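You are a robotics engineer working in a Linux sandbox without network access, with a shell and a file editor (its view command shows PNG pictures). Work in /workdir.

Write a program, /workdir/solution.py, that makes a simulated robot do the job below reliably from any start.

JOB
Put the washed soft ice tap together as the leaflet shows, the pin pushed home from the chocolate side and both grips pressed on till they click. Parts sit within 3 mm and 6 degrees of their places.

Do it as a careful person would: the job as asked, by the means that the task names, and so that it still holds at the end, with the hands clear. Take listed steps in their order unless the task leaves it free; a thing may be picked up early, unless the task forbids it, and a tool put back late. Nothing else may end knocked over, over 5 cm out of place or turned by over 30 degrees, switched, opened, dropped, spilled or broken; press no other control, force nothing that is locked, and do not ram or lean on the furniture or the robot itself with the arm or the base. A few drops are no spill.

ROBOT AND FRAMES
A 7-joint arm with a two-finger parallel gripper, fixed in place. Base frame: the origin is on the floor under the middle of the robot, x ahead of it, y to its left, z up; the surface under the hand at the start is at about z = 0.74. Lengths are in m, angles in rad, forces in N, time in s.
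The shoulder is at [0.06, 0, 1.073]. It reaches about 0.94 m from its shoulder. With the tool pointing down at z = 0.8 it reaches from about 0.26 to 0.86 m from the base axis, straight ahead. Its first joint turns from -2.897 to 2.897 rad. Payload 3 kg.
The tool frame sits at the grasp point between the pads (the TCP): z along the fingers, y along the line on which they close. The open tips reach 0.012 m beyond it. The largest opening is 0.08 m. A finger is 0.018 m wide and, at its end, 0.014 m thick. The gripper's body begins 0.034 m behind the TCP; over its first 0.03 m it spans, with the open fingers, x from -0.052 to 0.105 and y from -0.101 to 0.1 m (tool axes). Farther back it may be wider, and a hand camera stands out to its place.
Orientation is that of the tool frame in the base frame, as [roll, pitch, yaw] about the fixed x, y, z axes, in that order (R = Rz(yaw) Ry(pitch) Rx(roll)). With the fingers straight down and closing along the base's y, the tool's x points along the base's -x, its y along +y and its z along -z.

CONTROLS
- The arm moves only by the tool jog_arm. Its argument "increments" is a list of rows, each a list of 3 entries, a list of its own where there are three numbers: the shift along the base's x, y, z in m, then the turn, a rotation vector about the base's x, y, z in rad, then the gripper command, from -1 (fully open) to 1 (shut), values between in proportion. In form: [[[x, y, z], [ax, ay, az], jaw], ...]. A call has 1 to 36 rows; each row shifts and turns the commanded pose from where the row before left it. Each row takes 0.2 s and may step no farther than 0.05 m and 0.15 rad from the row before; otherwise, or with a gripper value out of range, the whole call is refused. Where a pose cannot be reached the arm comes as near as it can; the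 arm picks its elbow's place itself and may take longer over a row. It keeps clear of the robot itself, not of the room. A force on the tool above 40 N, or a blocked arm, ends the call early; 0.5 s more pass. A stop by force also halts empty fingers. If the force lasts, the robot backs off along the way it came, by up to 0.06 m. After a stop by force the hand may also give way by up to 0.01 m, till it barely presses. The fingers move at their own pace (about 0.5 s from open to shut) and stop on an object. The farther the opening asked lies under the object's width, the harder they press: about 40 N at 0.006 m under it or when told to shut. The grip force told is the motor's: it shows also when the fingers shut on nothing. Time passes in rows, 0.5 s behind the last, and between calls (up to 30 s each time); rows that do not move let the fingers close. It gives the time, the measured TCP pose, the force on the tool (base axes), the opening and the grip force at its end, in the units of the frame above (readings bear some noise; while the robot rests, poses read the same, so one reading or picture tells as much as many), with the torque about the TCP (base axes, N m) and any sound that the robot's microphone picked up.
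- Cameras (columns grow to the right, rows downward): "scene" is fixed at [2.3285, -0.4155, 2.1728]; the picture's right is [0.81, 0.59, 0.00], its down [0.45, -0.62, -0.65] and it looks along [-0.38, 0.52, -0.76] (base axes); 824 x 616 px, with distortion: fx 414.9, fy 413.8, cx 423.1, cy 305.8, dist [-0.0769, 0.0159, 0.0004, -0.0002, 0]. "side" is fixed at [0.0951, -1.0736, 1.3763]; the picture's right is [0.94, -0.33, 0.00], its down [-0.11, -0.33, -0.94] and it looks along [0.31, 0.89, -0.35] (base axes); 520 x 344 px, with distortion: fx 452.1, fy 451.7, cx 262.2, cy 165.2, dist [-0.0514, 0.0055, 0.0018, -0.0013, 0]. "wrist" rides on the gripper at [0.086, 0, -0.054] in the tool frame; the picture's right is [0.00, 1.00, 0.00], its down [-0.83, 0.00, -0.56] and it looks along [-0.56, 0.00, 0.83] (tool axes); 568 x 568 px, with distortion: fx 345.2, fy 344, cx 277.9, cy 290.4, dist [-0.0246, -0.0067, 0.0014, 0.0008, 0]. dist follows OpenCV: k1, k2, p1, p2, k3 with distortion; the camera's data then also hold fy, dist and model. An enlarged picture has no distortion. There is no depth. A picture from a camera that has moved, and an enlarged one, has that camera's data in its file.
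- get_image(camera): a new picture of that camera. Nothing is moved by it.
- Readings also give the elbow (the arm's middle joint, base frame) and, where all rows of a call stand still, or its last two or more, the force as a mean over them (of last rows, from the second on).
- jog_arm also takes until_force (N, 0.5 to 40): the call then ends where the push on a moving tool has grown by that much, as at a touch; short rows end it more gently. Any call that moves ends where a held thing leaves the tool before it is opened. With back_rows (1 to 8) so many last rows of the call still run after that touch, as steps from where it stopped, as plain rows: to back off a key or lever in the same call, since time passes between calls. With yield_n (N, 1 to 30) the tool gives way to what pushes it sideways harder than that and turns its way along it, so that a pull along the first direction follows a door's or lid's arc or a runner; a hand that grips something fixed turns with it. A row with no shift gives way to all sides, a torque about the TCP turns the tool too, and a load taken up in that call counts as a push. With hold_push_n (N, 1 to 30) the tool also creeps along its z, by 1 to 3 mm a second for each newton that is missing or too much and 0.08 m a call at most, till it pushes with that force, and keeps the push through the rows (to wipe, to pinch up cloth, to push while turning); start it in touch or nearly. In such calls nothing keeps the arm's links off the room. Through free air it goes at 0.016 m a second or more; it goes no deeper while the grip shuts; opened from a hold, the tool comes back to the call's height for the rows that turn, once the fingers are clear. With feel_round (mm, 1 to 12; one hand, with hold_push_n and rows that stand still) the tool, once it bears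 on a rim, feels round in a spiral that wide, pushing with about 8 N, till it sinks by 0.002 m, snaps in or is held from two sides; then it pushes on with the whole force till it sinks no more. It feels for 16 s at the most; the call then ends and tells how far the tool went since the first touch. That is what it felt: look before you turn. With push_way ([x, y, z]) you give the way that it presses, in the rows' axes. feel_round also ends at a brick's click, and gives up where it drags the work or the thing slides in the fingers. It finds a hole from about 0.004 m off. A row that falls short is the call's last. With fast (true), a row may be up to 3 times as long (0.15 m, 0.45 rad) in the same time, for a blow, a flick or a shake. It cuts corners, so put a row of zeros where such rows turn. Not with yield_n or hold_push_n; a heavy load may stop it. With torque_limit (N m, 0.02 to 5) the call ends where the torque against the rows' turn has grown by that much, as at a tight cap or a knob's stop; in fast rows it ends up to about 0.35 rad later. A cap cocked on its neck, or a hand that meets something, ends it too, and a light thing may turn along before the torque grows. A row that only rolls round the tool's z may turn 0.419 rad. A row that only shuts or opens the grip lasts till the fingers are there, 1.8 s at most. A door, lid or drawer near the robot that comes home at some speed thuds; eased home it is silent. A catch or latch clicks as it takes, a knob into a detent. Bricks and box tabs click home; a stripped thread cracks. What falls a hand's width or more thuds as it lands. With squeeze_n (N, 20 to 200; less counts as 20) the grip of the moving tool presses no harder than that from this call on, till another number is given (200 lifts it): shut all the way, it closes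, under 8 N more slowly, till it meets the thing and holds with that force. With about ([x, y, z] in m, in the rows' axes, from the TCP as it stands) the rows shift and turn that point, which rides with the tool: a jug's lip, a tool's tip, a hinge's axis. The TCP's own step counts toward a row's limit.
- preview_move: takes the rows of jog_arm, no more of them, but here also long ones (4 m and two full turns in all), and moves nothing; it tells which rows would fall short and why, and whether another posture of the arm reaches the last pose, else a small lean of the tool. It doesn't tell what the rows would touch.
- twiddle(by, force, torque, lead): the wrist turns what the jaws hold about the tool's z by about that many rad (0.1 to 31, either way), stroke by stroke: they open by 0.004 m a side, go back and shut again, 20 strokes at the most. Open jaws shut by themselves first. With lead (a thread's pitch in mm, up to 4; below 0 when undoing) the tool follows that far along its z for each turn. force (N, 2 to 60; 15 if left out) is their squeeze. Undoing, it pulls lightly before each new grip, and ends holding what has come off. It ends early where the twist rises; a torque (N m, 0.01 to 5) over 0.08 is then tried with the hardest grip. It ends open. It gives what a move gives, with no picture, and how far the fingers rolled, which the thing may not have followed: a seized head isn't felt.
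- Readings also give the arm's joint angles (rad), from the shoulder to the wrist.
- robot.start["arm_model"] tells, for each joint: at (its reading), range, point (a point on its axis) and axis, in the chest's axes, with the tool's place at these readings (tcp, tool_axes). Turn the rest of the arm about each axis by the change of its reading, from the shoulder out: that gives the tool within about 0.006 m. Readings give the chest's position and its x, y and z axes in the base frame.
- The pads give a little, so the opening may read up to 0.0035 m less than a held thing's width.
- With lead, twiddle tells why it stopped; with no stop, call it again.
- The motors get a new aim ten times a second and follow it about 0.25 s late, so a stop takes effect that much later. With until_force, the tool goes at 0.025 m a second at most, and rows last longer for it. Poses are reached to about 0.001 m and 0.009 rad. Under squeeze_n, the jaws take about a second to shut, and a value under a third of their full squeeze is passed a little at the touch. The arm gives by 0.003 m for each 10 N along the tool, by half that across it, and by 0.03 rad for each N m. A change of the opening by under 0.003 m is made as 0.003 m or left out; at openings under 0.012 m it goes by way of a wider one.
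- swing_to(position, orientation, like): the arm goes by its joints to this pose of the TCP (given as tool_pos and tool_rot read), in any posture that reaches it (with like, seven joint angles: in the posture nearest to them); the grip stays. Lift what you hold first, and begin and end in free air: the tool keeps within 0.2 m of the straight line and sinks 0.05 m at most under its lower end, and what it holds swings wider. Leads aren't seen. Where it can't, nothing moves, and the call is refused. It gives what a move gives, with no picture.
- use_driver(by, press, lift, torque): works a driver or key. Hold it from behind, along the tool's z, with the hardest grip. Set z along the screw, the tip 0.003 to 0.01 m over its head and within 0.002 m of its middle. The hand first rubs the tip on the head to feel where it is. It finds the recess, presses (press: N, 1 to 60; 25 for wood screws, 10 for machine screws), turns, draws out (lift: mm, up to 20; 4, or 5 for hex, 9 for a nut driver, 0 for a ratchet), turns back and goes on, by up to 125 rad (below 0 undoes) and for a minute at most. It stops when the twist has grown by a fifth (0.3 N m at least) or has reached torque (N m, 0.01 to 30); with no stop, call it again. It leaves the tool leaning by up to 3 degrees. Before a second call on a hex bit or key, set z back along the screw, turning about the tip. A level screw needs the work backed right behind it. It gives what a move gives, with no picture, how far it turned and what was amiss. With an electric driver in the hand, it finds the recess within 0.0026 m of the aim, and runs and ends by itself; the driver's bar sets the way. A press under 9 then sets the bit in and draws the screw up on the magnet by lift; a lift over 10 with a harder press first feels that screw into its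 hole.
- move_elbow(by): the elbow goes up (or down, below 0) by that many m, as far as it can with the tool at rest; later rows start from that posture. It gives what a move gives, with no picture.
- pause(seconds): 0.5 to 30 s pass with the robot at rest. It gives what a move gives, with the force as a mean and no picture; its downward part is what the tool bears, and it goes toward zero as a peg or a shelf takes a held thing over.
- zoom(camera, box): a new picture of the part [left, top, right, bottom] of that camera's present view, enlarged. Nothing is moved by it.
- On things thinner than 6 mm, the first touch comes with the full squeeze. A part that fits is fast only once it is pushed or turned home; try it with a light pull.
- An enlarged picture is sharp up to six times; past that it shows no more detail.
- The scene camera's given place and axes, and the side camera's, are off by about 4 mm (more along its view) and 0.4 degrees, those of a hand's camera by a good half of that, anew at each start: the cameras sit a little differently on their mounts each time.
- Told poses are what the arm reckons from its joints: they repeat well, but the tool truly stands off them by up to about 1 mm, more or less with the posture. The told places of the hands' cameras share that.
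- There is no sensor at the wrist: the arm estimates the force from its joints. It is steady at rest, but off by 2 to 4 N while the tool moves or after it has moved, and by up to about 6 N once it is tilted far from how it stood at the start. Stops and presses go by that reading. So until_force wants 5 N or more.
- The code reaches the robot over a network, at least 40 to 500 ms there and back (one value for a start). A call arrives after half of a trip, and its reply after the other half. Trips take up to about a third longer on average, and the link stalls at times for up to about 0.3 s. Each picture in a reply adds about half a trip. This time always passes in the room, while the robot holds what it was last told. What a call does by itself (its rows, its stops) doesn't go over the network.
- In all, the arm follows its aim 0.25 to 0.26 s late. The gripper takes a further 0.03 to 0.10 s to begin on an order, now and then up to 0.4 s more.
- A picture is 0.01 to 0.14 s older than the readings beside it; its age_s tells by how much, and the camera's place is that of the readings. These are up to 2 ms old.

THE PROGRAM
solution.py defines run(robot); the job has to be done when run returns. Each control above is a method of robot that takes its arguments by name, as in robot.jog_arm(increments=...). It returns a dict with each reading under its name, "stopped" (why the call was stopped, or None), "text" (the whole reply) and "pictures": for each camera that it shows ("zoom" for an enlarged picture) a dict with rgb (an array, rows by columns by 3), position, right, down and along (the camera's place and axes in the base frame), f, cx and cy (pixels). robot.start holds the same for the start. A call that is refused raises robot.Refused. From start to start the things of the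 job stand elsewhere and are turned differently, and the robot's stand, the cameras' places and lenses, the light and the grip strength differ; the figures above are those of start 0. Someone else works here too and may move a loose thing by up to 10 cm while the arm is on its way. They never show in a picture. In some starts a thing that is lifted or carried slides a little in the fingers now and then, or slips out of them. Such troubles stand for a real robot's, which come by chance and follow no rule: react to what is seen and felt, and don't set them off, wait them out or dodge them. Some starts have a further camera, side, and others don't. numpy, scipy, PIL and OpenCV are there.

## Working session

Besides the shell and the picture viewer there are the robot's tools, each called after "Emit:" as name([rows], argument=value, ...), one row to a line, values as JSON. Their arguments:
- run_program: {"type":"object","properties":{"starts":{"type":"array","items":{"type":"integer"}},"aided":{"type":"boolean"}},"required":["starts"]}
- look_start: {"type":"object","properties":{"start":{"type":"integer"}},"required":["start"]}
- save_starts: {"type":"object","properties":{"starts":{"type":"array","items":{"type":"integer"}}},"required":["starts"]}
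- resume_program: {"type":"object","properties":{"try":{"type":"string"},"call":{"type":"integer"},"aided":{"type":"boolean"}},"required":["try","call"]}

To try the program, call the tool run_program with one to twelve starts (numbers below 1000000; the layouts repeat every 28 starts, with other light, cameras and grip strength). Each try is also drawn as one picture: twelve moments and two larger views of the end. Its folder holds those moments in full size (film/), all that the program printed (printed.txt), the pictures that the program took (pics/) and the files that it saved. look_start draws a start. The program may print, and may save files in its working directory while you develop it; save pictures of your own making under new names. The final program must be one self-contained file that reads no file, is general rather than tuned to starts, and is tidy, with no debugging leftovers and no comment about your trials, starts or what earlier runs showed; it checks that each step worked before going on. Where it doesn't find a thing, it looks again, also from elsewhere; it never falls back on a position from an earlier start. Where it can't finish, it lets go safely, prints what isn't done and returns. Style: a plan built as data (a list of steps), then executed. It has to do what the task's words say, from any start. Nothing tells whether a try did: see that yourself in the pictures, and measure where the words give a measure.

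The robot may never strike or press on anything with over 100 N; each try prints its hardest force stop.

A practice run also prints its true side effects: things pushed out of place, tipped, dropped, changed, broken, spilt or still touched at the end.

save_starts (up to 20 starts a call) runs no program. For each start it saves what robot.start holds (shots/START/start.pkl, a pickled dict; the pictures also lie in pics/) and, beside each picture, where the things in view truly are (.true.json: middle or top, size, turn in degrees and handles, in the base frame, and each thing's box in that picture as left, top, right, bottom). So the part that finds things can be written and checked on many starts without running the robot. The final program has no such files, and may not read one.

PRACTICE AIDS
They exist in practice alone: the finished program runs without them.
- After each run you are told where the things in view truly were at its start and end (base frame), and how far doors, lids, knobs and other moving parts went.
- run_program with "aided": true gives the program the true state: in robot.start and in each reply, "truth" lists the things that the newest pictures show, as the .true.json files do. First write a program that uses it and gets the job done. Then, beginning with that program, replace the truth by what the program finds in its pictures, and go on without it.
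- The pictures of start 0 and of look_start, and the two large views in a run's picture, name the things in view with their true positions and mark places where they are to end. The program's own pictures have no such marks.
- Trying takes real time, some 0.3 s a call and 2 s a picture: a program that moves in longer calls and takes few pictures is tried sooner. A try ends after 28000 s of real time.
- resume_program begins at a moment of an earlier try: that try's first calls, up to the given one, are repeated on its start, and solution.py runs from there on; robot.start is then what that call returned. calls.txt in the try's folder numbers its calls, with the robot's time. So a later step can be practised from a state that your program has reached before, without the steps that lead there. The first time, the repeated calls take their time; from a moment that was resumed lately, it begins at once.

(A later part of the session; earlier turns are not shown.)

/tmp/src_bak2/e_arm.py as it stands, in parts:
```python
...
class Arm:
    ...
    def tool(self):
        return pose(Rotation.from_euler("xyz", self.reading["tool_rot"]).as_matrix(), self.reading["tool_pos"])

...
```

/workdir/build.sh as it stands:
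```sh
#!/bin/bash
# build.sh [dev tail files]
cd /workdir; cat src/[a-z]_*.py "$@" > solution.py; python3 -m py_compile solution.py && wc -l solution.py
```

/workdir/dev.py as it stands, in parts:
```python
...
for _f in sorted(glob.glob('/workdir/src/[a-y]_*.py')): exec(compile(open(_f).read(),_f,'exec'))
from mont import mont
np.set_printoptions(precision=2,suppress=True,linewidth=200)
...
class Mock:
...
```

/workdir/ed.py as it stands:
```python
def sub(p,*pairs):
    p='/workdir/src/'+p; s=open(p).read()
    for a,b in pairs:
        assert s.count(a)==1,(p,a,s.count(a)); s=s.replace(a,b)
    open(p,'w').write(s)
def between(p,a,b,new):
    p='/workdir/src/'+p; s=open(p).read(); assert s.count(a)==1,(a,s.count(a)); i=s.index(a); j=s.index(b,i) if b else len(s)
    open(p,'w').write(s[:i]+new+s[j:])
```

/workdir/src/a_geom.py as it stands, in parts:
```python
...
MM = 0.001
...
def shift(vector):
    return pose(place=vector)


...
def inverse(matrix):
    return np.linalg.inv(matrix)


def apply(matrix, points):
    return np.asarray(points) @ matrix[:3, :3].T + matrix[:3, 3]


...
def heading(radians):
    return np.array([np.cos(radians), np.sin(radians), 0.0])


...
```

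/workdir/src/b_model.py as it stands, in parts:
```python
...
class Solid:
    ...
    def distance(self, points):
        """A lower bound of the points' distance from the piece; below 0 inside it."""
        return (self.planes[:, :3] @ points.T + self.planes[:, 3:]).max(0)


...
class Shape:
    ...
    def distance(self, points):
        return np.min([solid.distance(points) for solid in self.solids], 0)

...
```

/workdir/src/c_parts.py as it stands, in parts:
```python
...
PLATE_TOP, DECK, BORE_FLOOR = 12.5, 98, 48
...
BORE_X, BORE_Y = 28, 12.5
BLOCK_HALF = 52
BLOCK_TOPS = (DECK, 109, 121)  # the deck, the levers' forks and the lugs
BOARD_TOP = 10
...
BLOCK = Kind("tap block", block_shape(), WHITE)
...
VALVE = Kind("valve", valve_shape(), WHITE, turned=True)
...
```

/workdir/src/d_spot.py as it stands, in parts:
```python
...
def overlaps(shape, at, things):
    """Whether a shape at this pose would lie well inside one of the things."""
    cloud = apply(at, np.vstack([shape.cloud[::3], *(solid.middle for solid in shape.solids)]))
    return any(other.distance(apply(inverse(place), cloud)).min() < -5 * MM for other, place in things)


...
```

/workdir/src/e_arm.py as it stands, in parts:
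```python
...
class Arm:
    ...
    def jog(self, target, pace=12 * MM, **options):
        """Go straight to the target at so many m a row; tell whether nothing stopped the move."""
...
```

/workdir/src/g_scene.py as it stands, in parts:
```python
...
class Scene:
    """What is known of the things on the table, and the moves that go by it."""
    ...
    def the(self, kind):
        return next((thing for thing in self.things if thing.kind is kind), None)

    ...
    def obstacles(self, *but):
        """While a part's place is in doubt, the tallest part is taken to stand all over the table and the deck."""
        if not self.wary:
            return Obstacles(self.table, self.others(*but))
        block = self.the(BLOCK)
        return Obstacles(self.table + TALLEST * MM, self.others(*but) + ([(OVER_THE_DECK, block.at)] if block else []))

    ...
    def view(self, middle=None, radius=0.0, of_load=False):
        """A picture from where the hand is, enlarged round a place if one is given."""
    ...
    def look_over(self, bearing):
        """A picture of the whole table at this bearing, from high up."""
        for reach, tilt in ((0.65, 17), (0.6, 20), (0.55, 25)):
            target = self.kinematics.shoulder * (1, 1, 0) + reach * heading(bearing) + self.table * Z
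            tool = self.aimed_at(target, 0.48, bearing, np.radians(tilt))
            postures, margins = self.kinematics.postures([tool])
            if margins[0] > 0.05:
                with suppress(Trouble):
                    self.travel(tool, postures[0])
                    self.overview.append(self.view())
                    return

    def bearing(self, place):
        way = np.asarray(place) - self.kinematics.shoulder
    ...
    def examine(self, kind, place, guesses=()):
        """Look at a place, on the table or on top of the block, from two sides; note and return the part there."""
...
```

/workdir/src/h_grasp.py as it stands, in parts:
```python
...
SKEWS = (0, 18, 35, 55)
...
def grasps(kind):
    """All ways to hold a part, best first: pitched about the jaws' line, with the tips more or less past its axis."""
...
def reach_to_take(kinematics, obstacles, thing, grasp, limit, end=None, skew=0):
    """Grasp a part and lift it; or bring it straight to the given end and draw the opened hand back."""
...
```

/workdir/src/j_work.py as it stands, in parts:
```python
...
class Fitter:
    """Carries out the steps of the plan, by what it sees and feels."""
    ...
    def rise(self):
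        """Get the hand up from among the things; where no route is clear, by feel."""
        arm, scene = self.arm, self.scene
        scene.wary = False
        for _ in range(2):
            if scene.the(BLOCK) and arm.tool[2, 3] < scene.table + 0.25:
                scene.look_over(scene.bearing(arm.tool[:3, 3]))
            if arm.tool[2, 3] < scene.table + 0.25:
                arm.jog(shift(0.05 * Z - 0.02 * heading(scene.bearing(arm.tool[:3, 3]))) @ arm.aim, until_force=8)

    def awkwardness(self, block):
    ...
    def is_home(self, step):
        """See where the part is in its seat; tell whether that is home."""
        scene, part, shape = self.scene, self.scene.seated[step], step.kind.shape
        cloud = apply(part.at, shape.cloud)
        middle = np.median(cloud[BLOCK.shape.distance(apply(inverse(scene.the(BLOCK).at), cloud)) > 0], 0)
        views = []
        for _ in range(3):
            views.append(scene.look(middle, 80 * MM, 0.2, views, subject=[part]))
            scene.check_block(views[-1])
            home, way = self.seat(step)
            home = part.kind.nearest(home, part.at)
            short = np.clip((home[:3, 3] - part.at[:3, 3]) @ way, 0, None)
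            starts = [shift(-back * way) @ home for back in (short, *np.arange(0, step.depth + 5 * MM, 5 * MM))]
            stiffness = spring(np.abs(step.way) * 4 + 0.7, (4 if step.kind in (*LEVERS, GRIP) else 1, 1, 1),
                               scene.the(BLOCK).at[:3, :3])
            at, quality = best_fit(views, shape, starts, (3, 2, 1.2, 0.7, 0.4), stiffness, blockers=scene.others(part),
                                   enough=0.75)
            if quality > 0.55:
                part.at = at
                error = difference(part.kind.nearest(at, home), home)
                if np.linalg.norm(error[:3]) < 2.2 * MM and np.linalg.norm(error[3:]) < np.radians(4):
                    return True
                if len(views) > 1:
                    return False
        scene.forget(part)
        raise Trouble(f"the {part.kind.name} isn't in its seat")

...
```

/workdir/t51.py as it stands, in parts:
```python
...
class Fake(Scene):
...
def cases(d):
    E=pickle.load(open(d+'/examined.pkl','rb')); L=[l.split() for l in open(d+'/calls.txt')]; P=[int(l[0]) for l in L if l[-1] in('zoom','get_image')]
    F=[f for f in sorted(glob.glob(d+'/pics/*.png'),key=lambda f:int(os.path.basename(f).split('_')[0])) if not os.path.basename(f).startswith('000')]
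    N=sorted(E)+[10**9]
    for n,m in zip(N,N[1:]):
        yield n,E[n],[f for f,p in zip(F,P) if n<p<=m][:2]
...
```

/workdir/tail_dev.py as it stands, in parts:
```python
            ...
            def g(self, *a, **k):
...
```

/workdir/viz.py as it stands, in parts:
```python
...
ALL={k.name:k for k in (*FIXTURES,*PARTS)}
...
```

```bash
cd /workdir; cat > /tmp/e2.py <<'E'
from ed import *
sub('j_work.py',
("""        for _ in range(2):
            if scene.the(BLOCK) and arm.tool[2, 3] < scene.table + 0.25:
                scene.look_over(scene.bearing(arm.tool[:3, 3]))
            if arm.tool[2, 3] < scene.table + 0.25:
                arm.jog(shift(0.05 * Z - 0.02 * heading(scene.bearing(arm.tool[:3, 3]))) @ arm.aim, until_force=8)
""","""        for _ in range(3):
            bearing = scene.bearing(arm.tool[:3, 3])
            if scene.the(BLOCK) and arm.tool[2, 3] < scene.table + 0.25 and not scene.look_over(bearing):
                arm.jog(shift(0.05 * Z - 0.02 * heading(bearing)) @ arm.aim, until_force=8)
"""))
sub('g_scene.py',
('''        """A picture of the whole table at this bearing, from high up."""''','''        """Add a picture from high up, at this bearing, to the overview; tell whether the arm could get there."""'''),
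("""                    self.overview.append(self.view())
                    return
""","""                    self.overview.append(self.view())
                    return True
        return False
"""))
E
python3 /tmp/e2.py; sed -i 's/^from mont import mont/from mont import mont\nFIXTURES = (LEAFLET, BLOCK, LEVER_BOARD, VALVE_BOARD)/' dev.py
cat > t62.py <<'E'
from t51 import *
ims=[]
for d,calls in (('runs/029_start5',(161,165,189)),('runs/029_start18',(268,272,298))):
    for n,e,files in cases(d):
        if n in calls:
            T=[t for t in e['truth'] if 'valve' in t['name'] and 'board' not in t['name']]
            blk=[at for k,at in e['things'] if k=='tap block'][0]
            print(d,n,e['kind'],(apply(inverse(blk),e['place'])*1000).round(),[(apply(inverse(blk),t['centre'])*1000).round() for t in T],[k for k,_ in e['things']].count('valve'),len(files))
            ims.append(cv2.imread(files[0])[::-1,::-1])
cv2.imwrite('v/pv.png',np.vstack([np.hstack([cv2.resize(i,(450,450)) for i in ims[k:k+3]]) for k in (0,3)]))
E
python3 t62.py; cat src/d_fit.py | sed -n 1,140p
```

```text
runs/029_start5 161 valve [-28.   0.  98.] [array([  5.,   2., 116.]), array([-29.,  13.,  87.])] 1 2
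runs/029_start5 165 valve [28.  0. 98.] [array([  5.,   2., 116.]), array([-29.,  13.,  87.])] 1 2
runs/029_start5 189 valve [ 0.  0. 98.] [array([  5.,   2., 116.]), array([-29.,  13.,  87.])] 1 2
runs/029_start18 268 valve [-28.   0.  98.] [array([338.,  95.,  13.]), array([-28.,  -7., 121.])] 1 2
runs/029_start18 272 valve [28.  0. 98.] [array([338.,  95.,  13.]), array([-28.,  -7., 121.])] 1 2
runs/029_start18 298 valve [-0.  0. 98.] [array([338.,  95.,  13.]), array([-28.,  -7., 121.])] 1 2


# ---------------------------------------------------------------- pictures and model fitting

USUAL_TINT = (0.2, 0.33)


class View:
    """A picture without distortion, with the camera's pose as told and as calibrated."""

    def __init__(self, picture, tint=USUAL_TINT):
        self.rgb = np.ascontiguousarray(picture["rgb"])
        self.f, self.centre = picture["f"], np.array([picture["cx"], picture["cy"]])
        if "dist" in picture:
            lens = np.array([[self.f, 0, self.centre[0]], [0, picture["fy"], self.centre[1]], [0, 0, 1]])
            ideal = np.array([[self.f, 0, self.centre[0]], [0, self.f, self.centre[1]], [0, 0, 1]])
            maps = cv2.initUndistortRectifyMap(lens, np.array(picture["dist"], float), None, ideal,
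                                               self.rgb.shape[1::-1], cv2.CV_32FC1)
            self.rgb = cv2.remap(self.rgb, *maps, cv2.INTER_LINEAR, borderMode=cv2.BORDER_REPLICATE)
        self.pose = self.told = frame(picture["along"], picture["down"], picture["position"])
        self.size = np.array(self.rgb.shape[1::-1])
        self.blockers = []
        self.tint = tint
        self.smooth = {}

    @property
    def eye(self):
        return self.pose[:3, 3]

    def depth(self, points):
        return (points - self.eye) @ self.pose[:3, 2]

    def project(self, points):
        local = (np.asarray(points) - self.eye) @ self.pose[:3, :3]
        return self.centre + self.f * local[..., :2] / np.maximum(local[..., 2:], 1e-3)

    def contains(self, pixels, border=2):
        return np.all((pixels >= border) & (pixels <= self.size - 1 - border), -1)

    def rays(self, pixels):
        flat = (np.asarray(pixels) - self.centre) / self.f
        return np.concatenate([flat, np.ones_like(flat[..., :1])], -1) @ self.pose[:3, :3].T

    def on_level(self, pixels, height):
        rays = self.rays(pixels)
        return self.eye + rays * ((height - self.eye[2]) / np.minimum(rays[..., 2:], -1e-3))

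    def tones(self, blur):
        """The picture on a scale that shows edges in the dark as well, smoothed."""
        blur = max(0.8, round(blur * 2) / 2)
        if blur not in self.smooth:
            self.smooth[blur] = cv2.GaussianBlur(np.log(self.rgb.astype(np.float32) + 25), (0, 0), blur)
        return self.smooth[blur]

    @cached_property
    def hues(self):
        """Per pixel: red over green, green over blue, and brightness against the whole picture, as logs."""
        red, green, blue = np.log(cv2.GaussianBlur(self.rgb.astype(np.float32), (0, 0), 0.8) + 4).transpose(2, 0, 1)
        return red - green, green - blue, green - np.percentile(green, 65)

    @cached_property
    def colours(self):
        """For each colour, how well each pixel has it, from 0 to 1. Hues count from that of the table."""
        warm, rich, light = self.hues[0] - self.tint[0], self.hues[1] - self.tint[1], self.hues[2]
        maps = np.zeros((PLAIN + 1, *light.shape), np.float32)
        maps[BLUE] = ramp(warm, -0.28, -0.42) * ramp(rich, -0.25, -0.4)
        maps[RED] = ramp(warm, 0.65, 0.95) * ramp(light + warm, -1.0, -0.6)
        maps[YELLOW] = ramp(rich - 2.5 * np.maximum(warm, 0), 0.15, 0.35) * ramp(warm, -0.35, -0.2)
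        maps[YELLOW] *= ramp(light, -1.6, -1.1)
        maps[BROWN] = ramp(warm - 0.25 * np.maximum(rich, 0), 0.1, 0.22) * ramp(light, -0.2, -0.5) * (1 - maps[RED])
        maps[BLACK] = ramp(light + 0.5 * maps[BLUE], -0.55, -0.9) * ramp(warm, 0.4, 0.2)
        maps[BLACK] *= 1 - ramp(warm, -0.4, -0.6) * ramp(rich, -0.25, -0.1)
        pale = ramp(rich + warm, -0.12, -0.24) * (1 - maps[BLUE]) * ramp(warm, -0.6, -0.45)
        maps[WHITE] = np.maximum(pale * ramp(light, -1.1, -0.7), maps[RED])
        maps[STEEL] = np.maximum(pale, 0.5 * maps[BLACK])
        maps[PAPER] = cv2.medianBlur(pale.astype(np.float32), 5)
        maps[WOOD] = ramp(np.abs(warm), 0.11, 0.07) * ramp(np.abs(rich), 0.18, 0.12) * ramp(light, -0.55, -0.4)
        return maps

    def cover(self, solids, at, grown):
        """The pixels that these pieces cover, with a border of so many m."""
        covered = np.zeros(self.size[::-1], np.uint8)
        for solid in solids:
            corners = apply(at, solid.corners)
            depth = self.depth(corners) - 0.01
            front = depth > 0
            ahead, behind = corners[front, None], corners[~front]
            if len(ahead):
                cuts = ahead + (behind - ahead) * (depth[front, None] / (depth[front, None] - depth[~front]))[..., None]
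                outline = cv2.convexHull(self.project(np.vstack([ahead[:, 0], *cuts])).clip(-3e4, 3e4).astype(np.int32))
                cv2.fillConvexPoly(covered, outline, 1)
                border = int(min(2 * grown * self.f / max(depth.mean(), 0.03), 100))
                cv2.polylines(covered, [outline], True, 1, border + 1)
        return covered > 0


def ramp(values, none, full):
    return np.clip((values - none) / (full - none), 0, 1)


def sample(image, pixels):
    pixels = pixels.astype(np.float32)
    return cv2.remap(image, pixels[..., 0], pixels[..., 1], cv2.INTER_LINEAR, borderMode=cv2.BORDER_REPLICATE)


@dataclass
class Match:
    """Model edge points in one view, and how far across the edge the picture has each, in m."""
    points: np.ndarray
    across: np.ndarray
    offset: np.ndarray
    weight: np.ndarray


def match_edges(view, shape, at, reach, blockers=()):
    """Search the picture for the model's edges, so far to either side of them."""
    points, ways, out, colours = shape.lines(at, view.eye, [*view.blockers, *blockers])
    pixels = view.project(points)
    tangent = view.project(points + 0.1 * MM * ways) - pixels
    scale = view.f / np.maximum(view.depth(points), 0.01)
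    keep = view.contains(pixels, 4) & (np.linalg.norm(tangent, axis=1) > 0.03 * MM * scale)
    if keep.sum() < 8:
        return None
    points, pixels, tangent, scale = points[keep], pixels[keep], unit(tangent[keep]), scale[keep]
    out, colours = view.project(points + 0.1 * MM * out[keep]) - pixels, colours[keep]
    normal = tangent[:, ::-1] * (1, -1)
    normal *= np.where(np.sum(normal * out, 1) < 0, -1, 1)[:, None]
    span = max(reach * np.median(scale), 3.0)
    stride = max(span / 14, 0.7)
    steps = np.arange(-int(span / stride) - 2, int(span / stride) + 3) * stride
    image = view.tones(0.8 * stride)
    line = pixels[:, None] + steps[:, None] * normal[:, None]
    side = max(1.5, 0.35 * MM * np.median(scale))
    profile = sum(sample(image, line + k * side * tangent[:, None]) for k in (-1, 0, 1)) / 3
    slope = np.linalg.norm(profile[:, 2:] - profile[:, :-2], axis=2)
    before, here, after, steps = slope[:, :-2], slope[:, 1:-1], slope[:, 2:], steps[2:-2]
    peaks = (here >= before) & (here > after)
    merit = peaks * np.sqrt(np.minimum(here, 0.5)) * np.exp(-0.5 * (steps / (0.7 * span)) ** 2)
    beside = max(0.7 * MM * np.median(scale), 2.0) * normal[:, None]
    for colour in set(colours) - {PLAIN}:
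```

View /workdir/v/pv.png

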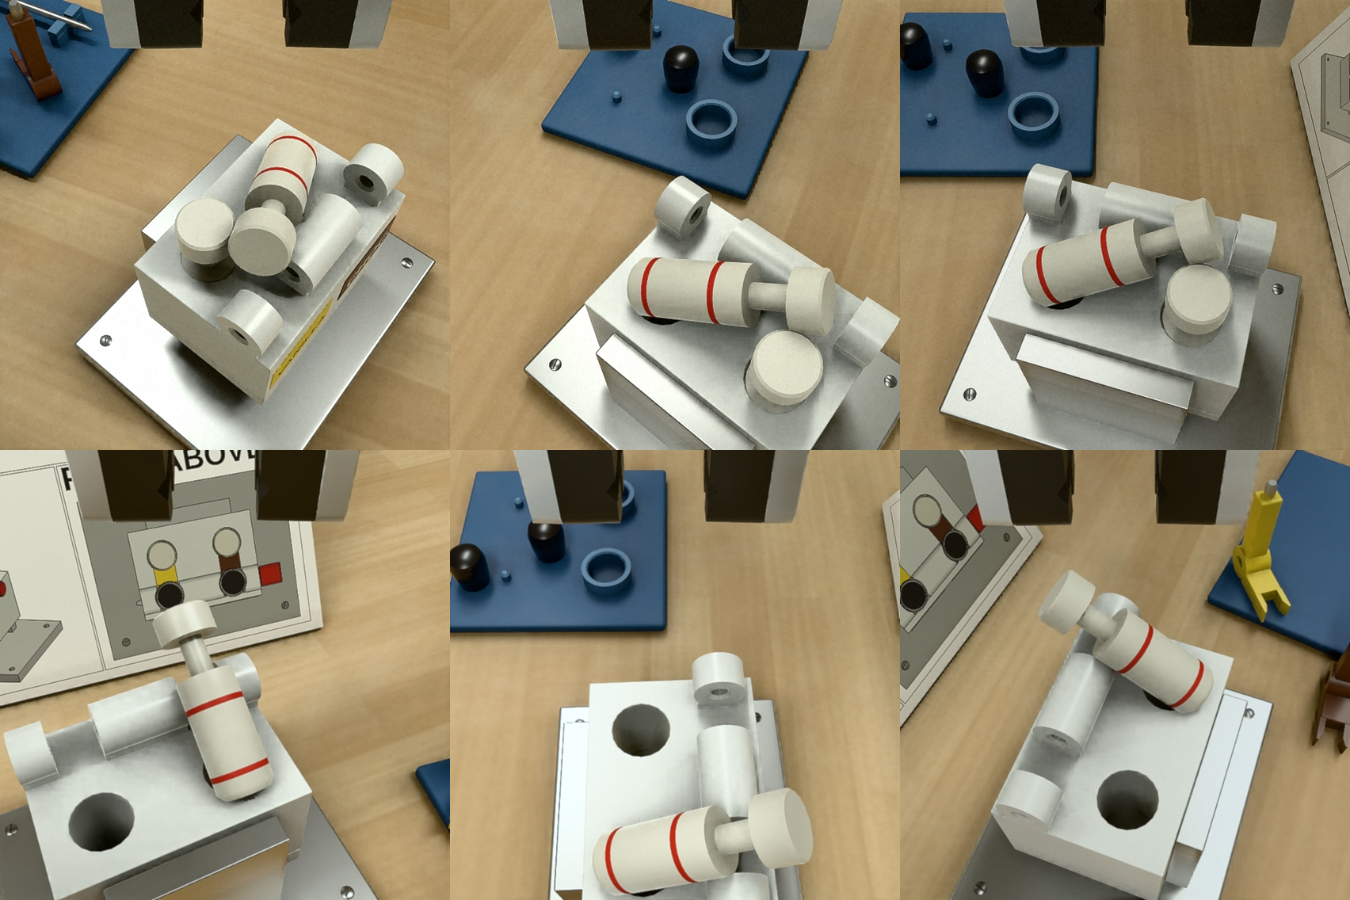

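```bash
cd /workdir; sed -n 140,215p src/d_fit.py; cat > t63.py <<'E'
from t51 import *
_r=recognise
def recognise(views,kind,places,known,propped,guesses):
    at,q=_r(views,kind,places,known,propped,guesses)
    if at is not None: print('   ',len(views),'propped' if propped else 'flat',round(q,2),(apply(inverse(BLK)@at,kind.shape.middle)*1000).round(),(inverse(BLK)@at)[:3,2].round(2))
    else: print('    none')
    return at,q
import dev; Scene.examine.__globals__['recognise']=recognise
for d,calls in (('runs/029_start5',(161,165,189)),('runs/029_start18',(268,272,298))):
    for n,e,files in cases(d):
        if n in calls:
            BLK=[at for k,at in e['things'] if k=='tap block'][0]
            print(d,n,e['kind'],(apply(inverse(BLK),e['place'])*1000).round(),[(apply(inverse(BLK),t['centre'])*1000).round() for t in e['truth'] if t['name']=='draw valve'],len(files))
            sc=Fake(e,files)
            try: print(' ->',sc.examine(ALL[e['kind']],e['place']) is not None)
            except Trouble: print(' more')
E
python3 t63.py
```

```text
    for colour in set(colours) - {PLAIN}:
        rows = (colours == colour) & out.any(1)
        if rows.any():
            inner, outer = (sample(view.colours[colour], line[rows, 2:-2] + k * beside[rows]) for k in (-1, 1))
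            merit[rows] *= 0.35 + np.maximum(inner - outer, -0.25)
    pick = np.arange(len(points)), merit.argmax(1)
    bend = np.minimum(before[pick] - 2 * here[pick] + after[pick], -1e-6)
    found = steps[pick[1]] + stride * np.clip(0.5 * (before[pick] - after[pick]) / bend, -0.5, 0.5)
    weight = peaks[pick] * np.clip((here[pick] - 0.015) / 0.06, 0, 1)
    slant = np.sum(normal * (pixels - view.centre), 1) / view.f
    across = np.column_stack([normal, -slant]) @ view.pose[:3, :3].T
    return Match(points, across, found / scale, weight)


def robust(residual, width):
    return np.clip(1 - (residual / width) ** 2, 0, 1) ** 2


def motion_rows(match, about):
    """How the matched points' offsets change as the thing shifts and turns about a point."""
    return np.hstack([match.across, np.cross(match.points - about, match.across)])


def spring(places=(10, 10, 10), degrees=(20, 20, 20), axes=np.eye(3)):
    """The stiffness that stands for a pose known within so many mm and degrees, along the given axes."""
    both = np.kron(np.eye(2), axes)
    return both @ np.diag(np.r_[np.array(places) * MM, np.radians(degrees)] ** -2.0) @ both.T


FREE = spring()
ON_THE_TABLE = spring((15, 15, 0.01), (0.01, 0.01, 10))


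def fit(views, shape, at, reaches, stiffness=FREE, about=None, blockers=()):
    """The pose near the given one that lays the model's edges on those of the pictures.

    The edges are sought within each of the reaches (mm) in turn; a spring holds the pose at a point.
    """
    pivot = shift(shape.middle if about is None else apply(inverse(at), about))
    first = now = at @ pivot
    for reach in np.array(reaches) * MM:
        matches = [match_edges(view, shape, now @ inverse(pivot), reach, blockers) for view in views]
        matches = [match for match in matches if match is not None]
        if not matches:
            break
        rows = np.vstack([motion_rows(match, now[:3, 3]) for match in matches])
        offset = np.concatenate([match.offset for match in matches])
        weight = np.concatenate([match.weight * 30 / max(len(match.weight), 300) for match in matches])
        weight /= max(0.35 * reach, 0.15 * MM) ** 2
        step, pull = np.zeros(6), stiffness @ difference(first, now)
        for width in (1.5, 1.0, 0.7, 0.5):
            trust = weight * robust(offset - rows @ step, max(width * reach, 0.25 * MM))
            step = np.linalg.solve(rows.T @ (rows * trust[:, None]) + stiffness, rows.T @ (trust * offset) + pull)
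        now = nudge(now, step)
    return now @ inverse(pivot)


def agreement(views, shape, at, tolerance=0.5, blockers=()):
    """The share of the model's edges that the pictures show within so many mm."""
    matches = [match_edges(view, shape, at, 2.5 * tolerance * MM, blockers) for view in views]
    hits = [match.weight * robust(match.offset, 2 * tolerance * MM) for match in matches if match is not None]
    return float(np.concatenate(hits).mean()) if hits else 0.0


def best_fit(views, shape, starts, reaches, stiffness=FREE, about=None, blockers=(), enough=1.0):
    """Of the fits from these starts, the one that agrees best, or the first that agrees well enough; and how well."""
    best = (None, 0.0)
    for start in starts:
        at = fit(views, shape, start, reaches, stiffness, about, blockers)
        quality = agreement(views, shape, at, max(0.5, 0.6 * reaches[-1]), blockers)
        if best[0] is None or quality > best[1]:
            best = (at, quality)
        if quality > enough:
            break
    return best

runs/029_start5 161 valve [-28.   0.  98.] [array([  5.,   2., 116.]), array([-29.,  13.,  87.])] 2
    1 flat 0.46 [-23. -10. 139.] [ 0.9   0.39 -0.18]
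    1 propped 0.62 [-12.  -5. 130.] [-0.63 -0.32  0.71]
    2 flat 0.87 [  5.   2. 116.] [-0.85 -0.36  0.38]
 -> False
runs/029_start5 165 valve [28.  0. 98.] [array([  5.,   2., 116.]), array([-29.,  13.,  87.])] 2
    1 flat 0.48 [  7.   3. 116.] [-0.87 -0.47  0.18]
    1 propped 0.85 [  5.   2. 117.] [-0.85 -0.36  0.39]
    2 flat 0.51 [  6.   2. 116.] [-0.91 -0.32  0.26]
    2 propped 0.86 [  5.   2. 116.] [-0.85 -0.36  0.38]
 -> False
runs/029_start5 189 valve [ 0.  0. 98.] [array([  5.,   2., 116.]), array([-29.,  13.,  87.])] 2
    1 flat 0.87 [  5.   2. 116.] [-0.85 -0.36  0.38]
    2 flat 0.87 [  5.   2. 116.] [-0.85 -0.36  0.38]
 -> False
runs/029_start18 268 valve [-28.   0.  98.] [array([338.,  95.,  13.]), array([-28.,  -7., 121.])] 2
    1 flat 0.44 [-20.  11. 139.] [-0.12 -0.97  0.23]
    1 propped 0.87 [-28.  -6. 120.] [ 0.   -0.84  0.55]
    2 flat 0.3 [-21.   9. 136.] [-0.12 -0.97  0.19]
    2 propped 0.83 [-28.  -7. 120.] [ 0.01 -0.84  0.55]
 -> False
runs/029_start18 272 valve [28.  0. 98.] [array([338.,  95.,  13.]), array([-28.,  -7., 121.])] 2
    1 flat 0.32 [ 19.   1. 131.] [-0.02 -1.    0.01]
    1 propped 0.39 [ 20. -20. 129.] [-0.84  0.09  0.53]
 -> False
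runs/029_start18 298 valve [-0.  0. 98.] [array([338.,  95.,  13.]), array([-28.,  -7., 121.])] 2
    1 flat 0.51 [-30.  -6. 116.] [-0.16 -0.94  0.29]
    1 propped 0.85 [-28.  -7. 120.] [ 0.   -0.84  0.54]
    2 flat 0.33 [-24.  -4. 127.] [-0.21 -0.96  0.19]
    2 propped 0.83 [-28.  -7. 120.] [ 0.   -0.84  0.55]
 -> False
```

```bash
cd /workdir; cat > /tmp/e3.py <<'E'
from ed import *
sub('d_spot.py',
('''    """Whether a shape at this pose would lie well inside one of the things."""
    cloud = apply(at, np.vstack([shape.cloud[::3], *(solid.middle for solid in shape.solids)]))
    return any(other.distance(apply(inverse(place), cloud)).min() < -5 * MM for other, place in things)
''','''    """Whether a shape at this pose would lie well inside one of the things; it may dip into the mouth of a bore."""
    cloud = apply(at, np.vstack([shape.cloud[::3], *(solid.middle for solid in shape.solids)]))
    for other, place in things:
        points = apply(inverse(place), cloud)
        dips = (other is BLOCK.shape) & (np.linalg.norm(points[:, None] - BORE_MOUTHS, axis=2).min(1) < 16 * MM)
        if np.any(~dips & (other.distance(points) < -5 * MM)):
            return True
    return False
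'''))
sub('c_parts.py',("BLOCK_HALF = 52\n","BORE_MOUTHS = np.array([(side * BORE_X, BORE_Y, DECK) for side in (-1, 1)]) * MM\nBLOCK_HALF = 52\n"))
E
python3 /tmp/e3.py
cat > t64.py <<'E'
from t51 import *
for d,calls,st in (('runs/029_start5',(161,165,189),5),('runs/029_start18',(268,298),18)):
    for n,e,files in cases(d):
        if n in calls:
            sc=Fake(e,files); part=sc.examine(ALL[e['kind']],e['place']); print(d,n,part is not None)
            if part is None: continue
            F=Fitter(Mock(st)); s=F.scene; s.things=sc.things; s.table=sc.table; s.wary=False
            b=s.the(BLOCK); s.free_places=[(np.r_[0.47*heading(s.bearing(b.middle))[:2],s.table],1)]
            for skew in SKEWS[:2]:
                R=[(g.cost+r.cost,g) for g in grasps(VALVE) for r in [reach_to_take(s.kinematics,s.obstacles(part),part,g,np.inf,skew=skew)] if r]
                print('  skew',skew,len(R),min([r[0] for r in R],default=None))
E
python3 t64.py; python3 t51.py top runs/027_* runs/028_* runs/029_* 2>&1 | cut -c1-330
```

```text
runs/029_start5 161 True
  skew 0 12 1.5596214510656816
  skew 18 2 2.2673000556921337
runs/029_start5 165 True
  skew 0 12 1.5626200487860675
  skew 18 2 2.226534012396495
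runs/029_start5 189 True
  skew 0 12 1.4665822405408084
  skew 18 2 2.208307357621187
runs/029_start18 268 True
  skew 0 65 0.0012765515279412015
  skew 18 69 0.0012717982984643225
runs/029_start18 298 True
  skew 0 71 0.0011935326879974931
  skew 18 76 0.0011935170178510135
027_start0 | -1 | -1 | -2
027_start13 | -1 | -2 | -1
027_start16 | -1 | -1 | -1
027_start17 | -1 | -1
027_start19 | -2 | -1 | -1
027_start2 | -1 | -1 | -1 | -1 | -1 | -1 | -1 | -1 | -1 | -1 | -1 | -1 | -1 | -1 | -1 | -1 | -1 | -1 | -1 | -1 | -1 | -1 | -1 | -1 | -1 | -1 | -1 | -1 | -1 | -1
027_start3 | -2 | -1
027_start4 | -2 | -1 | -2 | -2
027_start6 | -1 | -1 | -1
027_start7
027_start8
027_start9 | -1 | -1
028_start1 | -1 | -1 | -1 | -1 | -1 | -1 | -1 | -1
028_start10 | 118:val e1 c0.95 n153 | -2 | -2 | -1 | -2 | -2 | 356:val e0 c0.94 n139 | -2 | -1 | -1 | 605:val e1 c0.93 n136 | 776:gri e0 c0.92 n109 | 819:gri e0 c0.88 n103 | 841:gri e1 c0.90 n101 | 863:gri e0 c0.87 n100 | 885:gri e0 c0.89 n100 | 907:gri e1 c0.90 n100 | 929:gri e0 c0.91 n101
028_start11
028_start12
028_start14
028_start15
028_start18 | 377:gri e1 c0.97 n123 | 418:gri e1 c0.96 n134 | 440:gri e1 c0.95 n134 | 462:gri e1 c0.95 n132 | 484:gri e2 c0.95 n131 | 506:gri e1 c0.95 n134 | 528:gri e1 c0.94 n131
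028_start19
028_start20 | -1 | -1 | -1
028_start4
028_start5
028_start7
029_start10
029_start11 | 231:cho e1 c0.87 n136 | -1 | -1
029_start14
029_start15 | -1 | -1 | -1 | -1 | -1 | -1 | -1 | -2
029_start18 | 268:val e1 c0.95 n129 | -1 | 298:val e1 c0.96 n128
029_start21 | -1 | -1 | -2 | -1 | -1
029_start5 | 161:val e0 c0.92 n124 | 165:val e1 c0.97 n121 | 189:val e0 c0.97 n119 | 273:val e1 c0.93 n124 | 277:val e0 c0.97 n122 | 300:val e1 c0.98 n125 | 380:val e0 c0.92 n122 | 384:val e1 c0.97 n122 | 409:val e0 c0.98 n125 | 491:val e0 c0.95 n132 | 495:val e0 c0.96 n124 | 519:val e0 c0.94 n131 | 601:val e0 c0.96 n132 | 605:v
029_start7
```

```bash
cd /workdir; ./build.sh tail_spy.py tail_dev.py tail_drop.py
```

```text
2457 solution.py
```

Emit:
run_program(starts=[5,7,18,15,1,12,22,23,24,25], aided=true)

```text
start 5: the program ran to its end; ended at 1770 s after 874 calls; force stops 3, the hardest at 40 N; side effects: none; picture: runs/030_start5/film.png
truly, at the start (base frame, m): soft ice tap block middle [0.438, 0.616, 0.8], turned -151.0 degrees; draw valve middle [0.295, 0.561, 0.752], turned 45.0 degrees; vanilla lever middle [0.57, 0.43, 0.789], turned -3.0 degrees; draw valve middle [0.173, 0.722, 0.789], turned 27.0 degrees; chocolate lever middle [0.515, 0.397, 0.789], turned -172.0 degrees; pivot pin middle [0.51, 0.329, 0.762], turned -49.0 degrees; lever grip middle [0.178, 0.656, 0.764], turned -157.0 degrees; lever grip middle [0.235, 0.677, 0.764], turned -116.0 degrees; valve board middle [0.233, 0.679, 0.751], turned -45.0 degrees
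truly, at the end (base frame, m): soft ice tap block middle [0.417, 0.587, 0.8], turned -152.0 degrees; draw valve middle [0.399, 0.563, 0.827], turned 176.0 degrees; vanilla lever middle [0.439, 0.606, 0.877], turned -152.0 degrees; draw valve middle [0.447, 0.591, 0.827], turned -5.0 degrees; chocolate lever middle [0.39, 0.579, 0.877], turned -152.0 degrees; pivot pin middle [0.4, 0.603, 0.848], turned -152.0 degrees; lever grip middle [0.383, 0.593, 0.92], turned -138.0 degrees; lever grip middle [0.432, 0.62, 0.92], turned 122.0 degrees; soft ice tap leaflet middle [0.589, 0.783, 0.873], turned -43.0 degrees; valve board middle [0.233, 0.679, 0.751], turned -45.0 degrees; lever board middle [0.54, 0.363, 0.752], turned -49.0 degrees
drop a valve into the vanilla bore: injected drop
drop a valve into the vanilla bore: the valve is no longer where it was
slide the vanilla lever onto its valve: injected drop
slide the vanilla lever onto its valve: a move ended early: the held thing left the tool; the commanded pose is now the measured one
push the pin home from the chocolate side: injected drop
press a grip onto the chocolate lever: a move ended early: the held thing left the tool; the commanded pose is now the measured one
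press a grip onto the chocolate lever: the grip won't go in as it is held
calls 873 cpu 293 real 1787

start 7: the program ran to its end; ended at 723 s after 321 calls; force stops 0; side effects: none; picture: runs/030_start7/film.png
truly, at the start (base frame, m): soft ice tap block middle [0.452, 0.639, 0.8], turned -149.0 degrees; draw valve middle [0.233, 0.57, 0.752], turned 128.0 degrees; vanilla lever middle [0.62, 0.423, 0.789], turned 114.0 degrees; draw valve middle [0.352, 0.72, 0.789], turned 11.0 degrees; chocolate lever middle [0.505, 0.477, 0.779], turned -54.0 degrees; pivot pin middle [0.552, 0.368, 0.762], turned -45.0 degrees; lever grip middle [0.278, 0.836, 0.752], turned 169.0 degrees; lever grip middle [0.222, 0.749, 0.764], turned -16.0 degrees; valve board middle [0.274, 0.714, 0.751], turned -47.0 degrees
truly, at the end (base frame, m): soft ice tap block middle [0.452, 0.639, 0.8], turned -149.0 degrees; draw valve middle [0.434, 0.615, 0.827], turned -75.0 degrees; vanilla lever middle [0.472, 0.658, 0.877], turned -149.0 degrees; draw valve middle [0.482, 0.643, 0.827], turned 42.0 degrees; chocolate lever middle [0.425, 0.63, 0.877], turned -150.0 degrees; pivot pin middle [0.434, 0.654, 0.848], turned -150.0 degrees; lever grip middle [0.417, 0.644, 0.92], turned 100.0 degrees; lever grip middle [0.464, 0.672, 0.92], turned -25.0 degrees; soft ice tap leaflet middle [0.598, 0.826, 0.873], turned -42.0 degrees; valve board middle [0.274, 0.714, 0.751], turned -47.0 degrees; lever board middle [0.58, 0.403, 0.752], turned -45.0 degrees
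drop a valve into the vanilla bore: injected drop
press a grip onto the vanilla lever: injected drop
calls 321 cpu 93 real 775

start 18: the program ran to its end; ended at 1799 s after 836 calls; force stops 0; side effects: none; picture: runs/030_start18/film.png
truly, at the start (base frame, m): soft ice tap block middle [0.409, 0.722, 0.8], turned 116.0 degrees; draw valve middle [0.097, 0.847, 0.752], turned -135.0 degrees; vanilla lever middle [0.509, 0.546, 0.789], turned 84.0 degrees; draw valve middle [0.082, 0.728, 0.752], turned -45.0 degrees; chocolate lever middle [0.412, 0.545, 0.779], turned 49.0 degrees; pivot pin middle [0.479, 0.436, 0.762], turned -52.0 degrees; lever grip middle [0.183, 0.719, 0.764], turned -70.0 degrees; lever grip middle [0.201, 0.772, 0.764], turned 94.0 degrees; lever board middle [0.511, 0.468, 0.752], turned -52.0 degrees
truly, at the end (base frame, m): soft ice tap block middle [0.401, 0.687, 0.8], turned 137.0 degrees; draw valve middle [0.373, 0.697, 0.827], turned -138.0 degrees; vanilla lever middle [0.426, 0.672, 0.877], turned 136.0 degrees; draw valve middle [0.413, 0.66, 0.827], turned -76.0 degrees; chocolate lever middle [0.385, 0.71, 0.877], turned 137.0 degrees; pivot pin middle [0.41, 0.708, 0.848], turned 137.0 degrees; lever grip middle [0.183, 0.719, 0.764], turned -70.0 degrees; lever grip middle [0.399, 0.681, 0.85], turned -50.0 degrees; soft ice tap leaflet middle [0.55, 0.887, 0.873], turned -49.0 degrees; valve board middle [0.198, 0.785, 0.751], turned -45.0 degrees; lever board middle [0.511, 0.468, 0.752], turned -52.0 degrees
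drop a valve into the vanilla bore: lifting the valve was stopped in row 6: the force on the tool changed by as much as was asked; the commanded pose now lies on the row's line, as far along as the tool got
drop a valve into the vanilla bore: injected drop
slide the vanilla lever onto its valve: injected drop
slide the vanilla lever onto its valve: a move ended early: the held thing left the tool; the commanded pose is now the measured one
press a grip onto the vanilla lever: injected drop
press a grip onto the vanilla lever: the grip can't be taken where it lies
press a grip onto the vanilla lever: the grip can't be taken where it lies
press a grip onto the vanilla lever: the grip can't be taken where it lies
press a grip onto the vanilla lever: the grip can't be taken where it lies
press a grip onto the vanilla lever: the grip can't be taken where it lies
press a grip onto the vanilla lever: the grip can't be taken where it lies
Not done: press a grip onto the vanilla lever; press a grip onto the chocolate lever
calls 836 cpu 776 real 2242

start 15: the program ran to its end; ended at 1017 s after 511 calls; force stops 0; side effects: none; picture: runs/030_start15/film.png
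truly, at the start (base frame, m): soft ice tap block middle [0.526, 0.644, 0.8], turned 119.0 degrees; draw valve middle [0.308, 0.839, 0.789], turned -81.0 degrees; vanilla lever middle [0.57, 0.457, 0.789], turned -93.0 degrees; draw valve middle [0.327, 0.716, 0.789], turned -53.0 degrees; chocolate lever middle [0.642, 0.436, 0.789], turned 97.0 degrees; pivot pin middle [0.592, 0.379, 0.762], turned -37.0 degrees; lever grip middle [0.389, 0.685, 0.752], turned -133.0 degrees; lever grip middle [0.13, 0.777, 0.752], turned 66.0 degrees
truly, at the end (base frame, m): soft ice tap block middle [0.52, 0.611, 0.8], turned 128.0 degrees; draw valve middle [0.494, 0.627, 0.827], turned -113.0 degrees; vanilla lever middle [0.541, 0.592, 0.877], turned 128.0 degrees; draw valve middle [0.528, 0.582, 0.827], turned -41.0 degrees; chocolate lever middle [0.595, 0.731, 0.748], turned -152.0 degrees; pivot pin middle [0.592, 0.379, 0.762], turned -37.0 degrees; lever grip middle [0.389, 0.685, 0.752], turned -133.0 degrees; lever grip middle [0.13, 0.777, 0.752], turned 66.0 degrees; valve board middle [0.304, 0.75, 0.751], turned -45.0 degrees
drop a valve into the vanilla bore: injected drop
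slide the vanilla lever onto its valve: injected drop
slide the chocolate lever onto its valve: injected drop
slide the chocolate lever onto its valve: the chocolate lever can't be taken where it lies
slide the chocolate lever onto its valve: the chocolate lever can't be taken where it lies
slide the chocolate lever onto its valve: the chocolate lever can't be taken where it lies
slide the chocolate lever onto its valve: the chocolate lever can't be taken where it lies
slide the chocolate lever onto its valve: the chocolate lever can't be taken where it lies
slide the chocolate lever onto its valve: the chocolate lever can't be taken where it lies
Not done: slide the chocolate lever onto its valve; push the pin home from the chocolate side; press a grip onto the vanilla lever; press a grip onto the chocolate lever
calls 511 cpu 222 real 1122

start 1: the program ran to its end; ended at 991 s after 476 calls; force stops 0; side effects: none; picture: runs/030_start1/film.png
truly, at the start (base frame, m): soft ice tap block middle [0.365, 0.644, 0.8], turned 54.0 degrees; draw valve middle [0.071, 0.759, 0.752], turned -136.0 degrees; vanilla lever middle [0.505, 0.454, 0.789], turned -55.0 degrees; draw valve middle [0.309, 0.764, 0.752], turned -45.0 degrees; chocolate lever middle [0.574, 0.434, 0.789], turned -139.0 degrees; pivot pin middle [0.473, 0.377, 0.762], turned -55.0 degrees; lever grip middle [0.145, 0.694, 0.764], turned -110.0 degrees; lever grip middle [0.197, 0.643, 0.764], turned -98.0 degrees; valve board middle [0.198, 0.714, 0.751], turned -45.0 degrees
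truly, at the end (base frame, m): soft ice tap block middle [0.352, 0.608, 0.8], turned 32.0 degrees; draw valve middle [0.322, 0.604, 0.827], turned 144.0 degrees; vanilla lever middle [0.331, 0.588, 0.877], turned 32.0 degrees; draw valve middle [0.369, 0.634, 0.827], turned -16.0 degrees; chocolate lever middle [0.378, 0.618, 0.877], turned 32.0 degrees; pivot pin middle [0.37, 0.594, 0.849], turned 32.0 degrees; lever grip middle [0.34, 0.575, 0.92], turned -109.0 degrees; lever grip middle [0.386, 0.605, 0.92], turned -18.0 degrees; valve board middle [0.198, 0.714, 0.751], turned -45.0 degrees; soft ice tap leaflet middle [0.582, 0.779, 0.873], turned -40.0 degrees; lever board middle [0.507, 0.407, 0.752], turned -55.0 degrees
drop a valve into the vanilla bore: injected drop
slide the vanilla lever onto its valve: injected drop
push the pin home from the chocolate side: injected drop
calls 476 cpu 170 real 1077

start 12: the program ran to its end; ended at 1023 s after 444 calls; force stops 0; side effects: none; picture: runs/030_start12/film.png
truly, at the start (base frame, m): soft ice tap block middle [0.464, 0.672, 0.8], turned -175.0 degrees; draw valve middle [0.183, 0.822, 0.779], turned -147.0 degrees; vanilla lever middle [0.522, 0.51, 0.789], turned -31.0 degrees; draw valve middle [0.273, 0.626, 0.752], turned -138.0 degrees; chocolate lever middle [0.587, 0.443, 0.789], turned 138.0 degrees; pivot pin middle [0.517, 0.403, 0.762], turned -45.0 degrees; lever grip middle [0.218, 0.756, 0.764], turned 117.0 degrees; lever grip middle [0.178, 0.712, 0.764], turned -107.0 degrees
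truly, at the end (base frame, m): soft ice tap block middle [0.464, 0.672, 0.8], turned -175.0 degrees; draw valve middle [0.493, 0.663, 0.827], turned -135.0 degrees; vanilla lever middle [0.491, 0.68, 0.877], turned -175.0 degrees; draw valve middle [0.437, 0.658, 0.827], turned -75.0 degrees; chocolate lever middle [0.435, 0.676, 0.877], turned -175.0 degrees; pivot pin middle [0.453, 0.693, 0.848], turned -175.0 degrees; lever grip middle [0.49, 0.696, 0.92], turned 64.0 degrees; lever grip middle [0.434, 0.691, 0.92], turned -73.0 degrees; soft ice tap leaflet middle [0.628, 0.833, 0.873], turned -48.0 degrees; lever board middle [0.544, 0.439, 0.752], turned -45.0 degrees; valve board middle [0.234, 0.749, 0.751], turned -47.0 degrees
drop a valve into the vanilla bore: injected drop
slide the vanilla lever onto its valve: injected drop
slide the chocolate lever onto its valve: lifting the chocolate lever was stopped in row 9: the held thing left the tool; the commanded pose is now the measured one
push the pin home from the chocolate side: injected drop
calls 443 cpu 147 real 1060

start 22: the program ran to its end; ended at 839 s after 423 calls; force stops 0; side effects: none; picture: runs/030_start22/film.png
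truly, at the start (base frame, m): soft ice tap block middle [0.607, 0.193, 0.8], turned -63.0 degrees; draw valve middle [0.623, 0.53, 0.752], turned -1.0 degrees; vanilla lever middle [0.612, 0.045, 0.789], turned -47.0 degrees; draw valve middle [0.712, 0.441, 0.752], turned -91.0 degrees; chocolate lever middle [0.611, -0.044, 0.789], turned -69.0 degrees; pivot pin middle [0.551, -0.032, 0.762], turned -85.0 degrees; lever grip middle [0.662, 0.383, 0.764], turned -89.0 degrees; lever grip middle [0.569, 0.483, 0.764], turned 42.0 degrees; lever board middle [0.594, -0.023, 0.752], turned -85.0 degrees
truly, at the end (base frame, m): soft ice tap block middle [0.607, 0.193, 0.8], turned -63.0 degrees; draw valve middle [0.605, 0.224, 0.827], turned 162.0 degrees; vanilla lever middle [0.588, 0.216, 0.877], turned -63.0 degrees; draw valve middle [0.631, 0.174, 0.827], turned -23.0 degrees; chocolate lever middle [0.614, 0.165, 0.877], turned -63.0 degrees; pivot pin middle [0.591, 0.176, 0.849], turned -63.0 degrees; lever grip middle [0.599, 0.158, 0.92], turned 17.0 degrees; lever grip middle [0.574, 0.208, 0.92], turned 78.0 degrees; valve board middle [0.59, 0.409, 0.751], turned -91.0 degrees; lever board middle [0.594, -0.023, 0.752], turned -85.0 degrees; soft ice tap leaflet middle [0.906, 0.192, 0.873], turned -99.0 degrees
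drop a valve into the vanilla bore: a move ended early: the held thing left the tool; the commanded pose is now the measured one
drop a valve into the chocolate bore: a move ended early: the held thing left the tool; the commanded pose is now the measured one
drop a valve into the chocolate bore: injected drop
slide the chocolate lever onto its valve: injected drop
calls 423 cpu 130 real 942

start 23: the program ran to its end; ended at 2592 s after 1310 calls; force stops 2, the hardest at 40 N; side effects: none; picture: runs/030_start23/film.png
truly, at the start (base frame, m): soft ice tap block middle [0.415, 0.597, 0.8], turned 154.0 degrees; draw valve middle [0.151, 0.693, 0.789], turned 31.0 degrees; vanilla lever middle [0.492, 0.436, 0.789], turned 70.0 degrees; draw valve middle [0.26, 0.727, 0.789], turned -95.0 degrees; chocolate lever middle [0.509, 0.479, 0.789], turned 43.0 degrees; pivot pin middle [0.481, 0.368, 0.762], turned -45.0 degrees; lever grip middle [0.21, 0.804, 0.764], turned -17.0 degrees; lever grip middle [0.168, 0.643, 0.764], turned 119.0 degrees; lever board middle [0.509, 0.403, 0.752], turned -45.0 degrees
truly, at the end (base frame, m): soft ice tap block middle [0.393, 0.56, 0.8], turned 155.0 degrees; draw valve middle [0.414, 0.537, 0.827], turned 53.0 degrees; vanilla lever middle [0.465, 0.646, 0.765], turned 155.0 degrees; draw valve middle [0.363, 0.561, 0.827], turned -59.0 degrees; chocolate lever middle [0.371, 0.577, 0.877], turned 154.0 degrees; pivot pin middle [0.396, 0.583, 0.848], turned 155.0 degrees; lever grip middle [0.088, 0.49, 0.754], turned -11.0 degrees; lever grip middle [0.226, 0.419, 0.754], turned 103.0 degrees; valve board middle [0.185, 0.73, 0.751], turned -65.0 degrees
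drop a valve into the vanilla bore: injected drop
slide the chocolate lever onto its valve: injected drop
push the pin home from the chocolate side: injected drop
push the pin home from the chocolate side: a move ended early: out of reach, approached as far as the arm can
press a grip onto the vanilla lever: the grip won't go in as it is held
press a grip onto the vanilla lever: the grip won't go in as it is held
press a grip onto the vanilla lever: the grip won't go in as it is held
press a grip onto the vanilla lever: the grip won't go in as it is held
press a grip onto the vanilla lever: the grip won't go in as it is held
press a grip onto the vanilla lever: the grip won't go in as it is held
press a grip onto the vanilla lever: the grip won't go in as it is held
press a grip onto the vanilla lever: the grip won't go in as it is held
Not done: press a grip onto the vanilla lever; press a grip onto the chocolate lever
calls 1308 cpu 312 real 2580

start 24: the program ran to its end; ended at 1560 s after 841 calls; force stops 0; side effects: ice tap valve1 on the floor; picture: runs/030_start24/film.png
truly, at the start (base frame, m): soft ice tap block middle [0.281, 0.66, 0.8], turned -175.0 degrees; draw valve middle [-0.018, 0.737, 0.752], turned -44.0 degrees; vanilla lever middle [0.493, 0.519, 0.789], turned -145.0 degrees; draw valve middle [0.194, 0.821, 0.789], turned 14.0 degrees; chocolate lever middle [0.414, 0.597, 0.779], turned -59.0 degrees; pivot pin middle [0.423, 0.428, 0.762], turned -44.0 degrees; lever grip middle [0.124, 0.692, 0.764], turned 30.0 degrees; lever grip middle [0.168, 0.73, 0.764], turned -134.0 degrees
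truly, at the end (base frame, m): soft ice tap block middle [0.281, 0.66, 0.8], turned -175.0 degrees; draw valve middle [0.31, 0.65, 0.827], turned 125.0 degrees; vanilla lever middle [0.493, 0.502, 0.789], turned -166.0 degrees; draw valve middle [0.864, 0.565, 0.012], turned 4.0 degrees; chocolate lever middle [0.44, 0.538, 0.758], turned 142.0 degrees; pivot pin middle [0.423, 0.428, 0.762], turned -44.0 degrees; lever grip middle [0.124, 0.692, 0.764], turned 30.0 degrees; lever grip middle [0.168, 0.73, 0.764], turned -134.0 degrees; lever board middle [0.45, 0.464, 0.752], turned -44.0 degrees
drop a valve into the vanilla bore: injected drop
drop a valve into the chocolate bore: the valve is nowhere to be seen
drop a valve into the chocolate bore: the valve is nowhere to be seen
drop a valve into the chocolate bore: the valve is nowhere to be seen
drop a valve into the chocolate bore: the valve is nowhere to be seen
drop a valve into the chocolate bore: the valve is nowhere to be seen
drop a valve into the chocolate bore: the valve is nowhere to be seen
drop a valve into the chocolate bore: the valve is nowhere to be seen
Not done: drop a valve into the chocolate bore; slide the vanilla lever onto its valve; slide the chocolate lever onto its valve; push the pin home from the chocolate side; press a grip onto the vanilla lever; press a grip onto the chocolate lever
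calls 841 cpu 301 real 1643

start 25: the program ran to its end; ended at 796 s after 388 calls; force stops 0; side effects: none; picture: runs/030_start25/film.png
truly, at the start (base frame, m): soft ice tap block middle [0.321, 0.613, 0.8], turned -159.0 degrees; draw valve middle [0.123, 0.687, 0.752], turned 136.0 degrees; vanilla lever middle [0.488, 0.494, 0.789], turned 60.0 degrees; draw valve middle [0.197, 0.79, 0.789], turned -26.0 degrees; chocolate lever middle [0.552, 0.513, 0.789], turned 163.0 degrees; pivot pin middle [0.491, 0.43, 0.762], turned -38.0 degrees; lever grip middle [0.122, 0.77, 0.764], turned 23.0 degrees; lever grip middle [0.163, 0.834, 0.764], turned 175.0 degrees; lever board middle [0.514, 0.469, 0.752], turned -38.0 degrees
truly, at the end (base frame, m): soft ice tap block middle [0.321, 0.613, 0.8], turned -159.0 degrees; draw valve middle [0.298, 0.592, 0.827], turned -76.0 degrees; vanilla lever middle [0.344, 0.629, 0.877], turned -159.0 degrees; draw valve middle [0.351, 0.612, 0.827], turned -55.0 degrees; chocolate lever middle [0.292, 0.608, 0.877], turned -159.0 degrees; pivot pin middle [0.305, 0.631, 0.848], turned -159.0 degrees; lever grip middle [0.338, 0.644, 0.92], turned 177.0 degrees; lever grip middle [0.286, 0.623, 0.92], turned -3.0 degrees; valve board middle [0.198, 0.785, 0.751], turned -45.0 degrees; lever board middle [0.514, 0.469, 0.752], turned -38.0 degrees; soft ice tap leaflet middle [0.526, 0.889, 0.873], turned -44.0 degrees
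drop a valve into the vanilla bore: injected drop
slide the chocolate lever onto its valve: injected drop
push the pin home from the chocolate side: injected drop
calls 387 cpu 142 real 886
```

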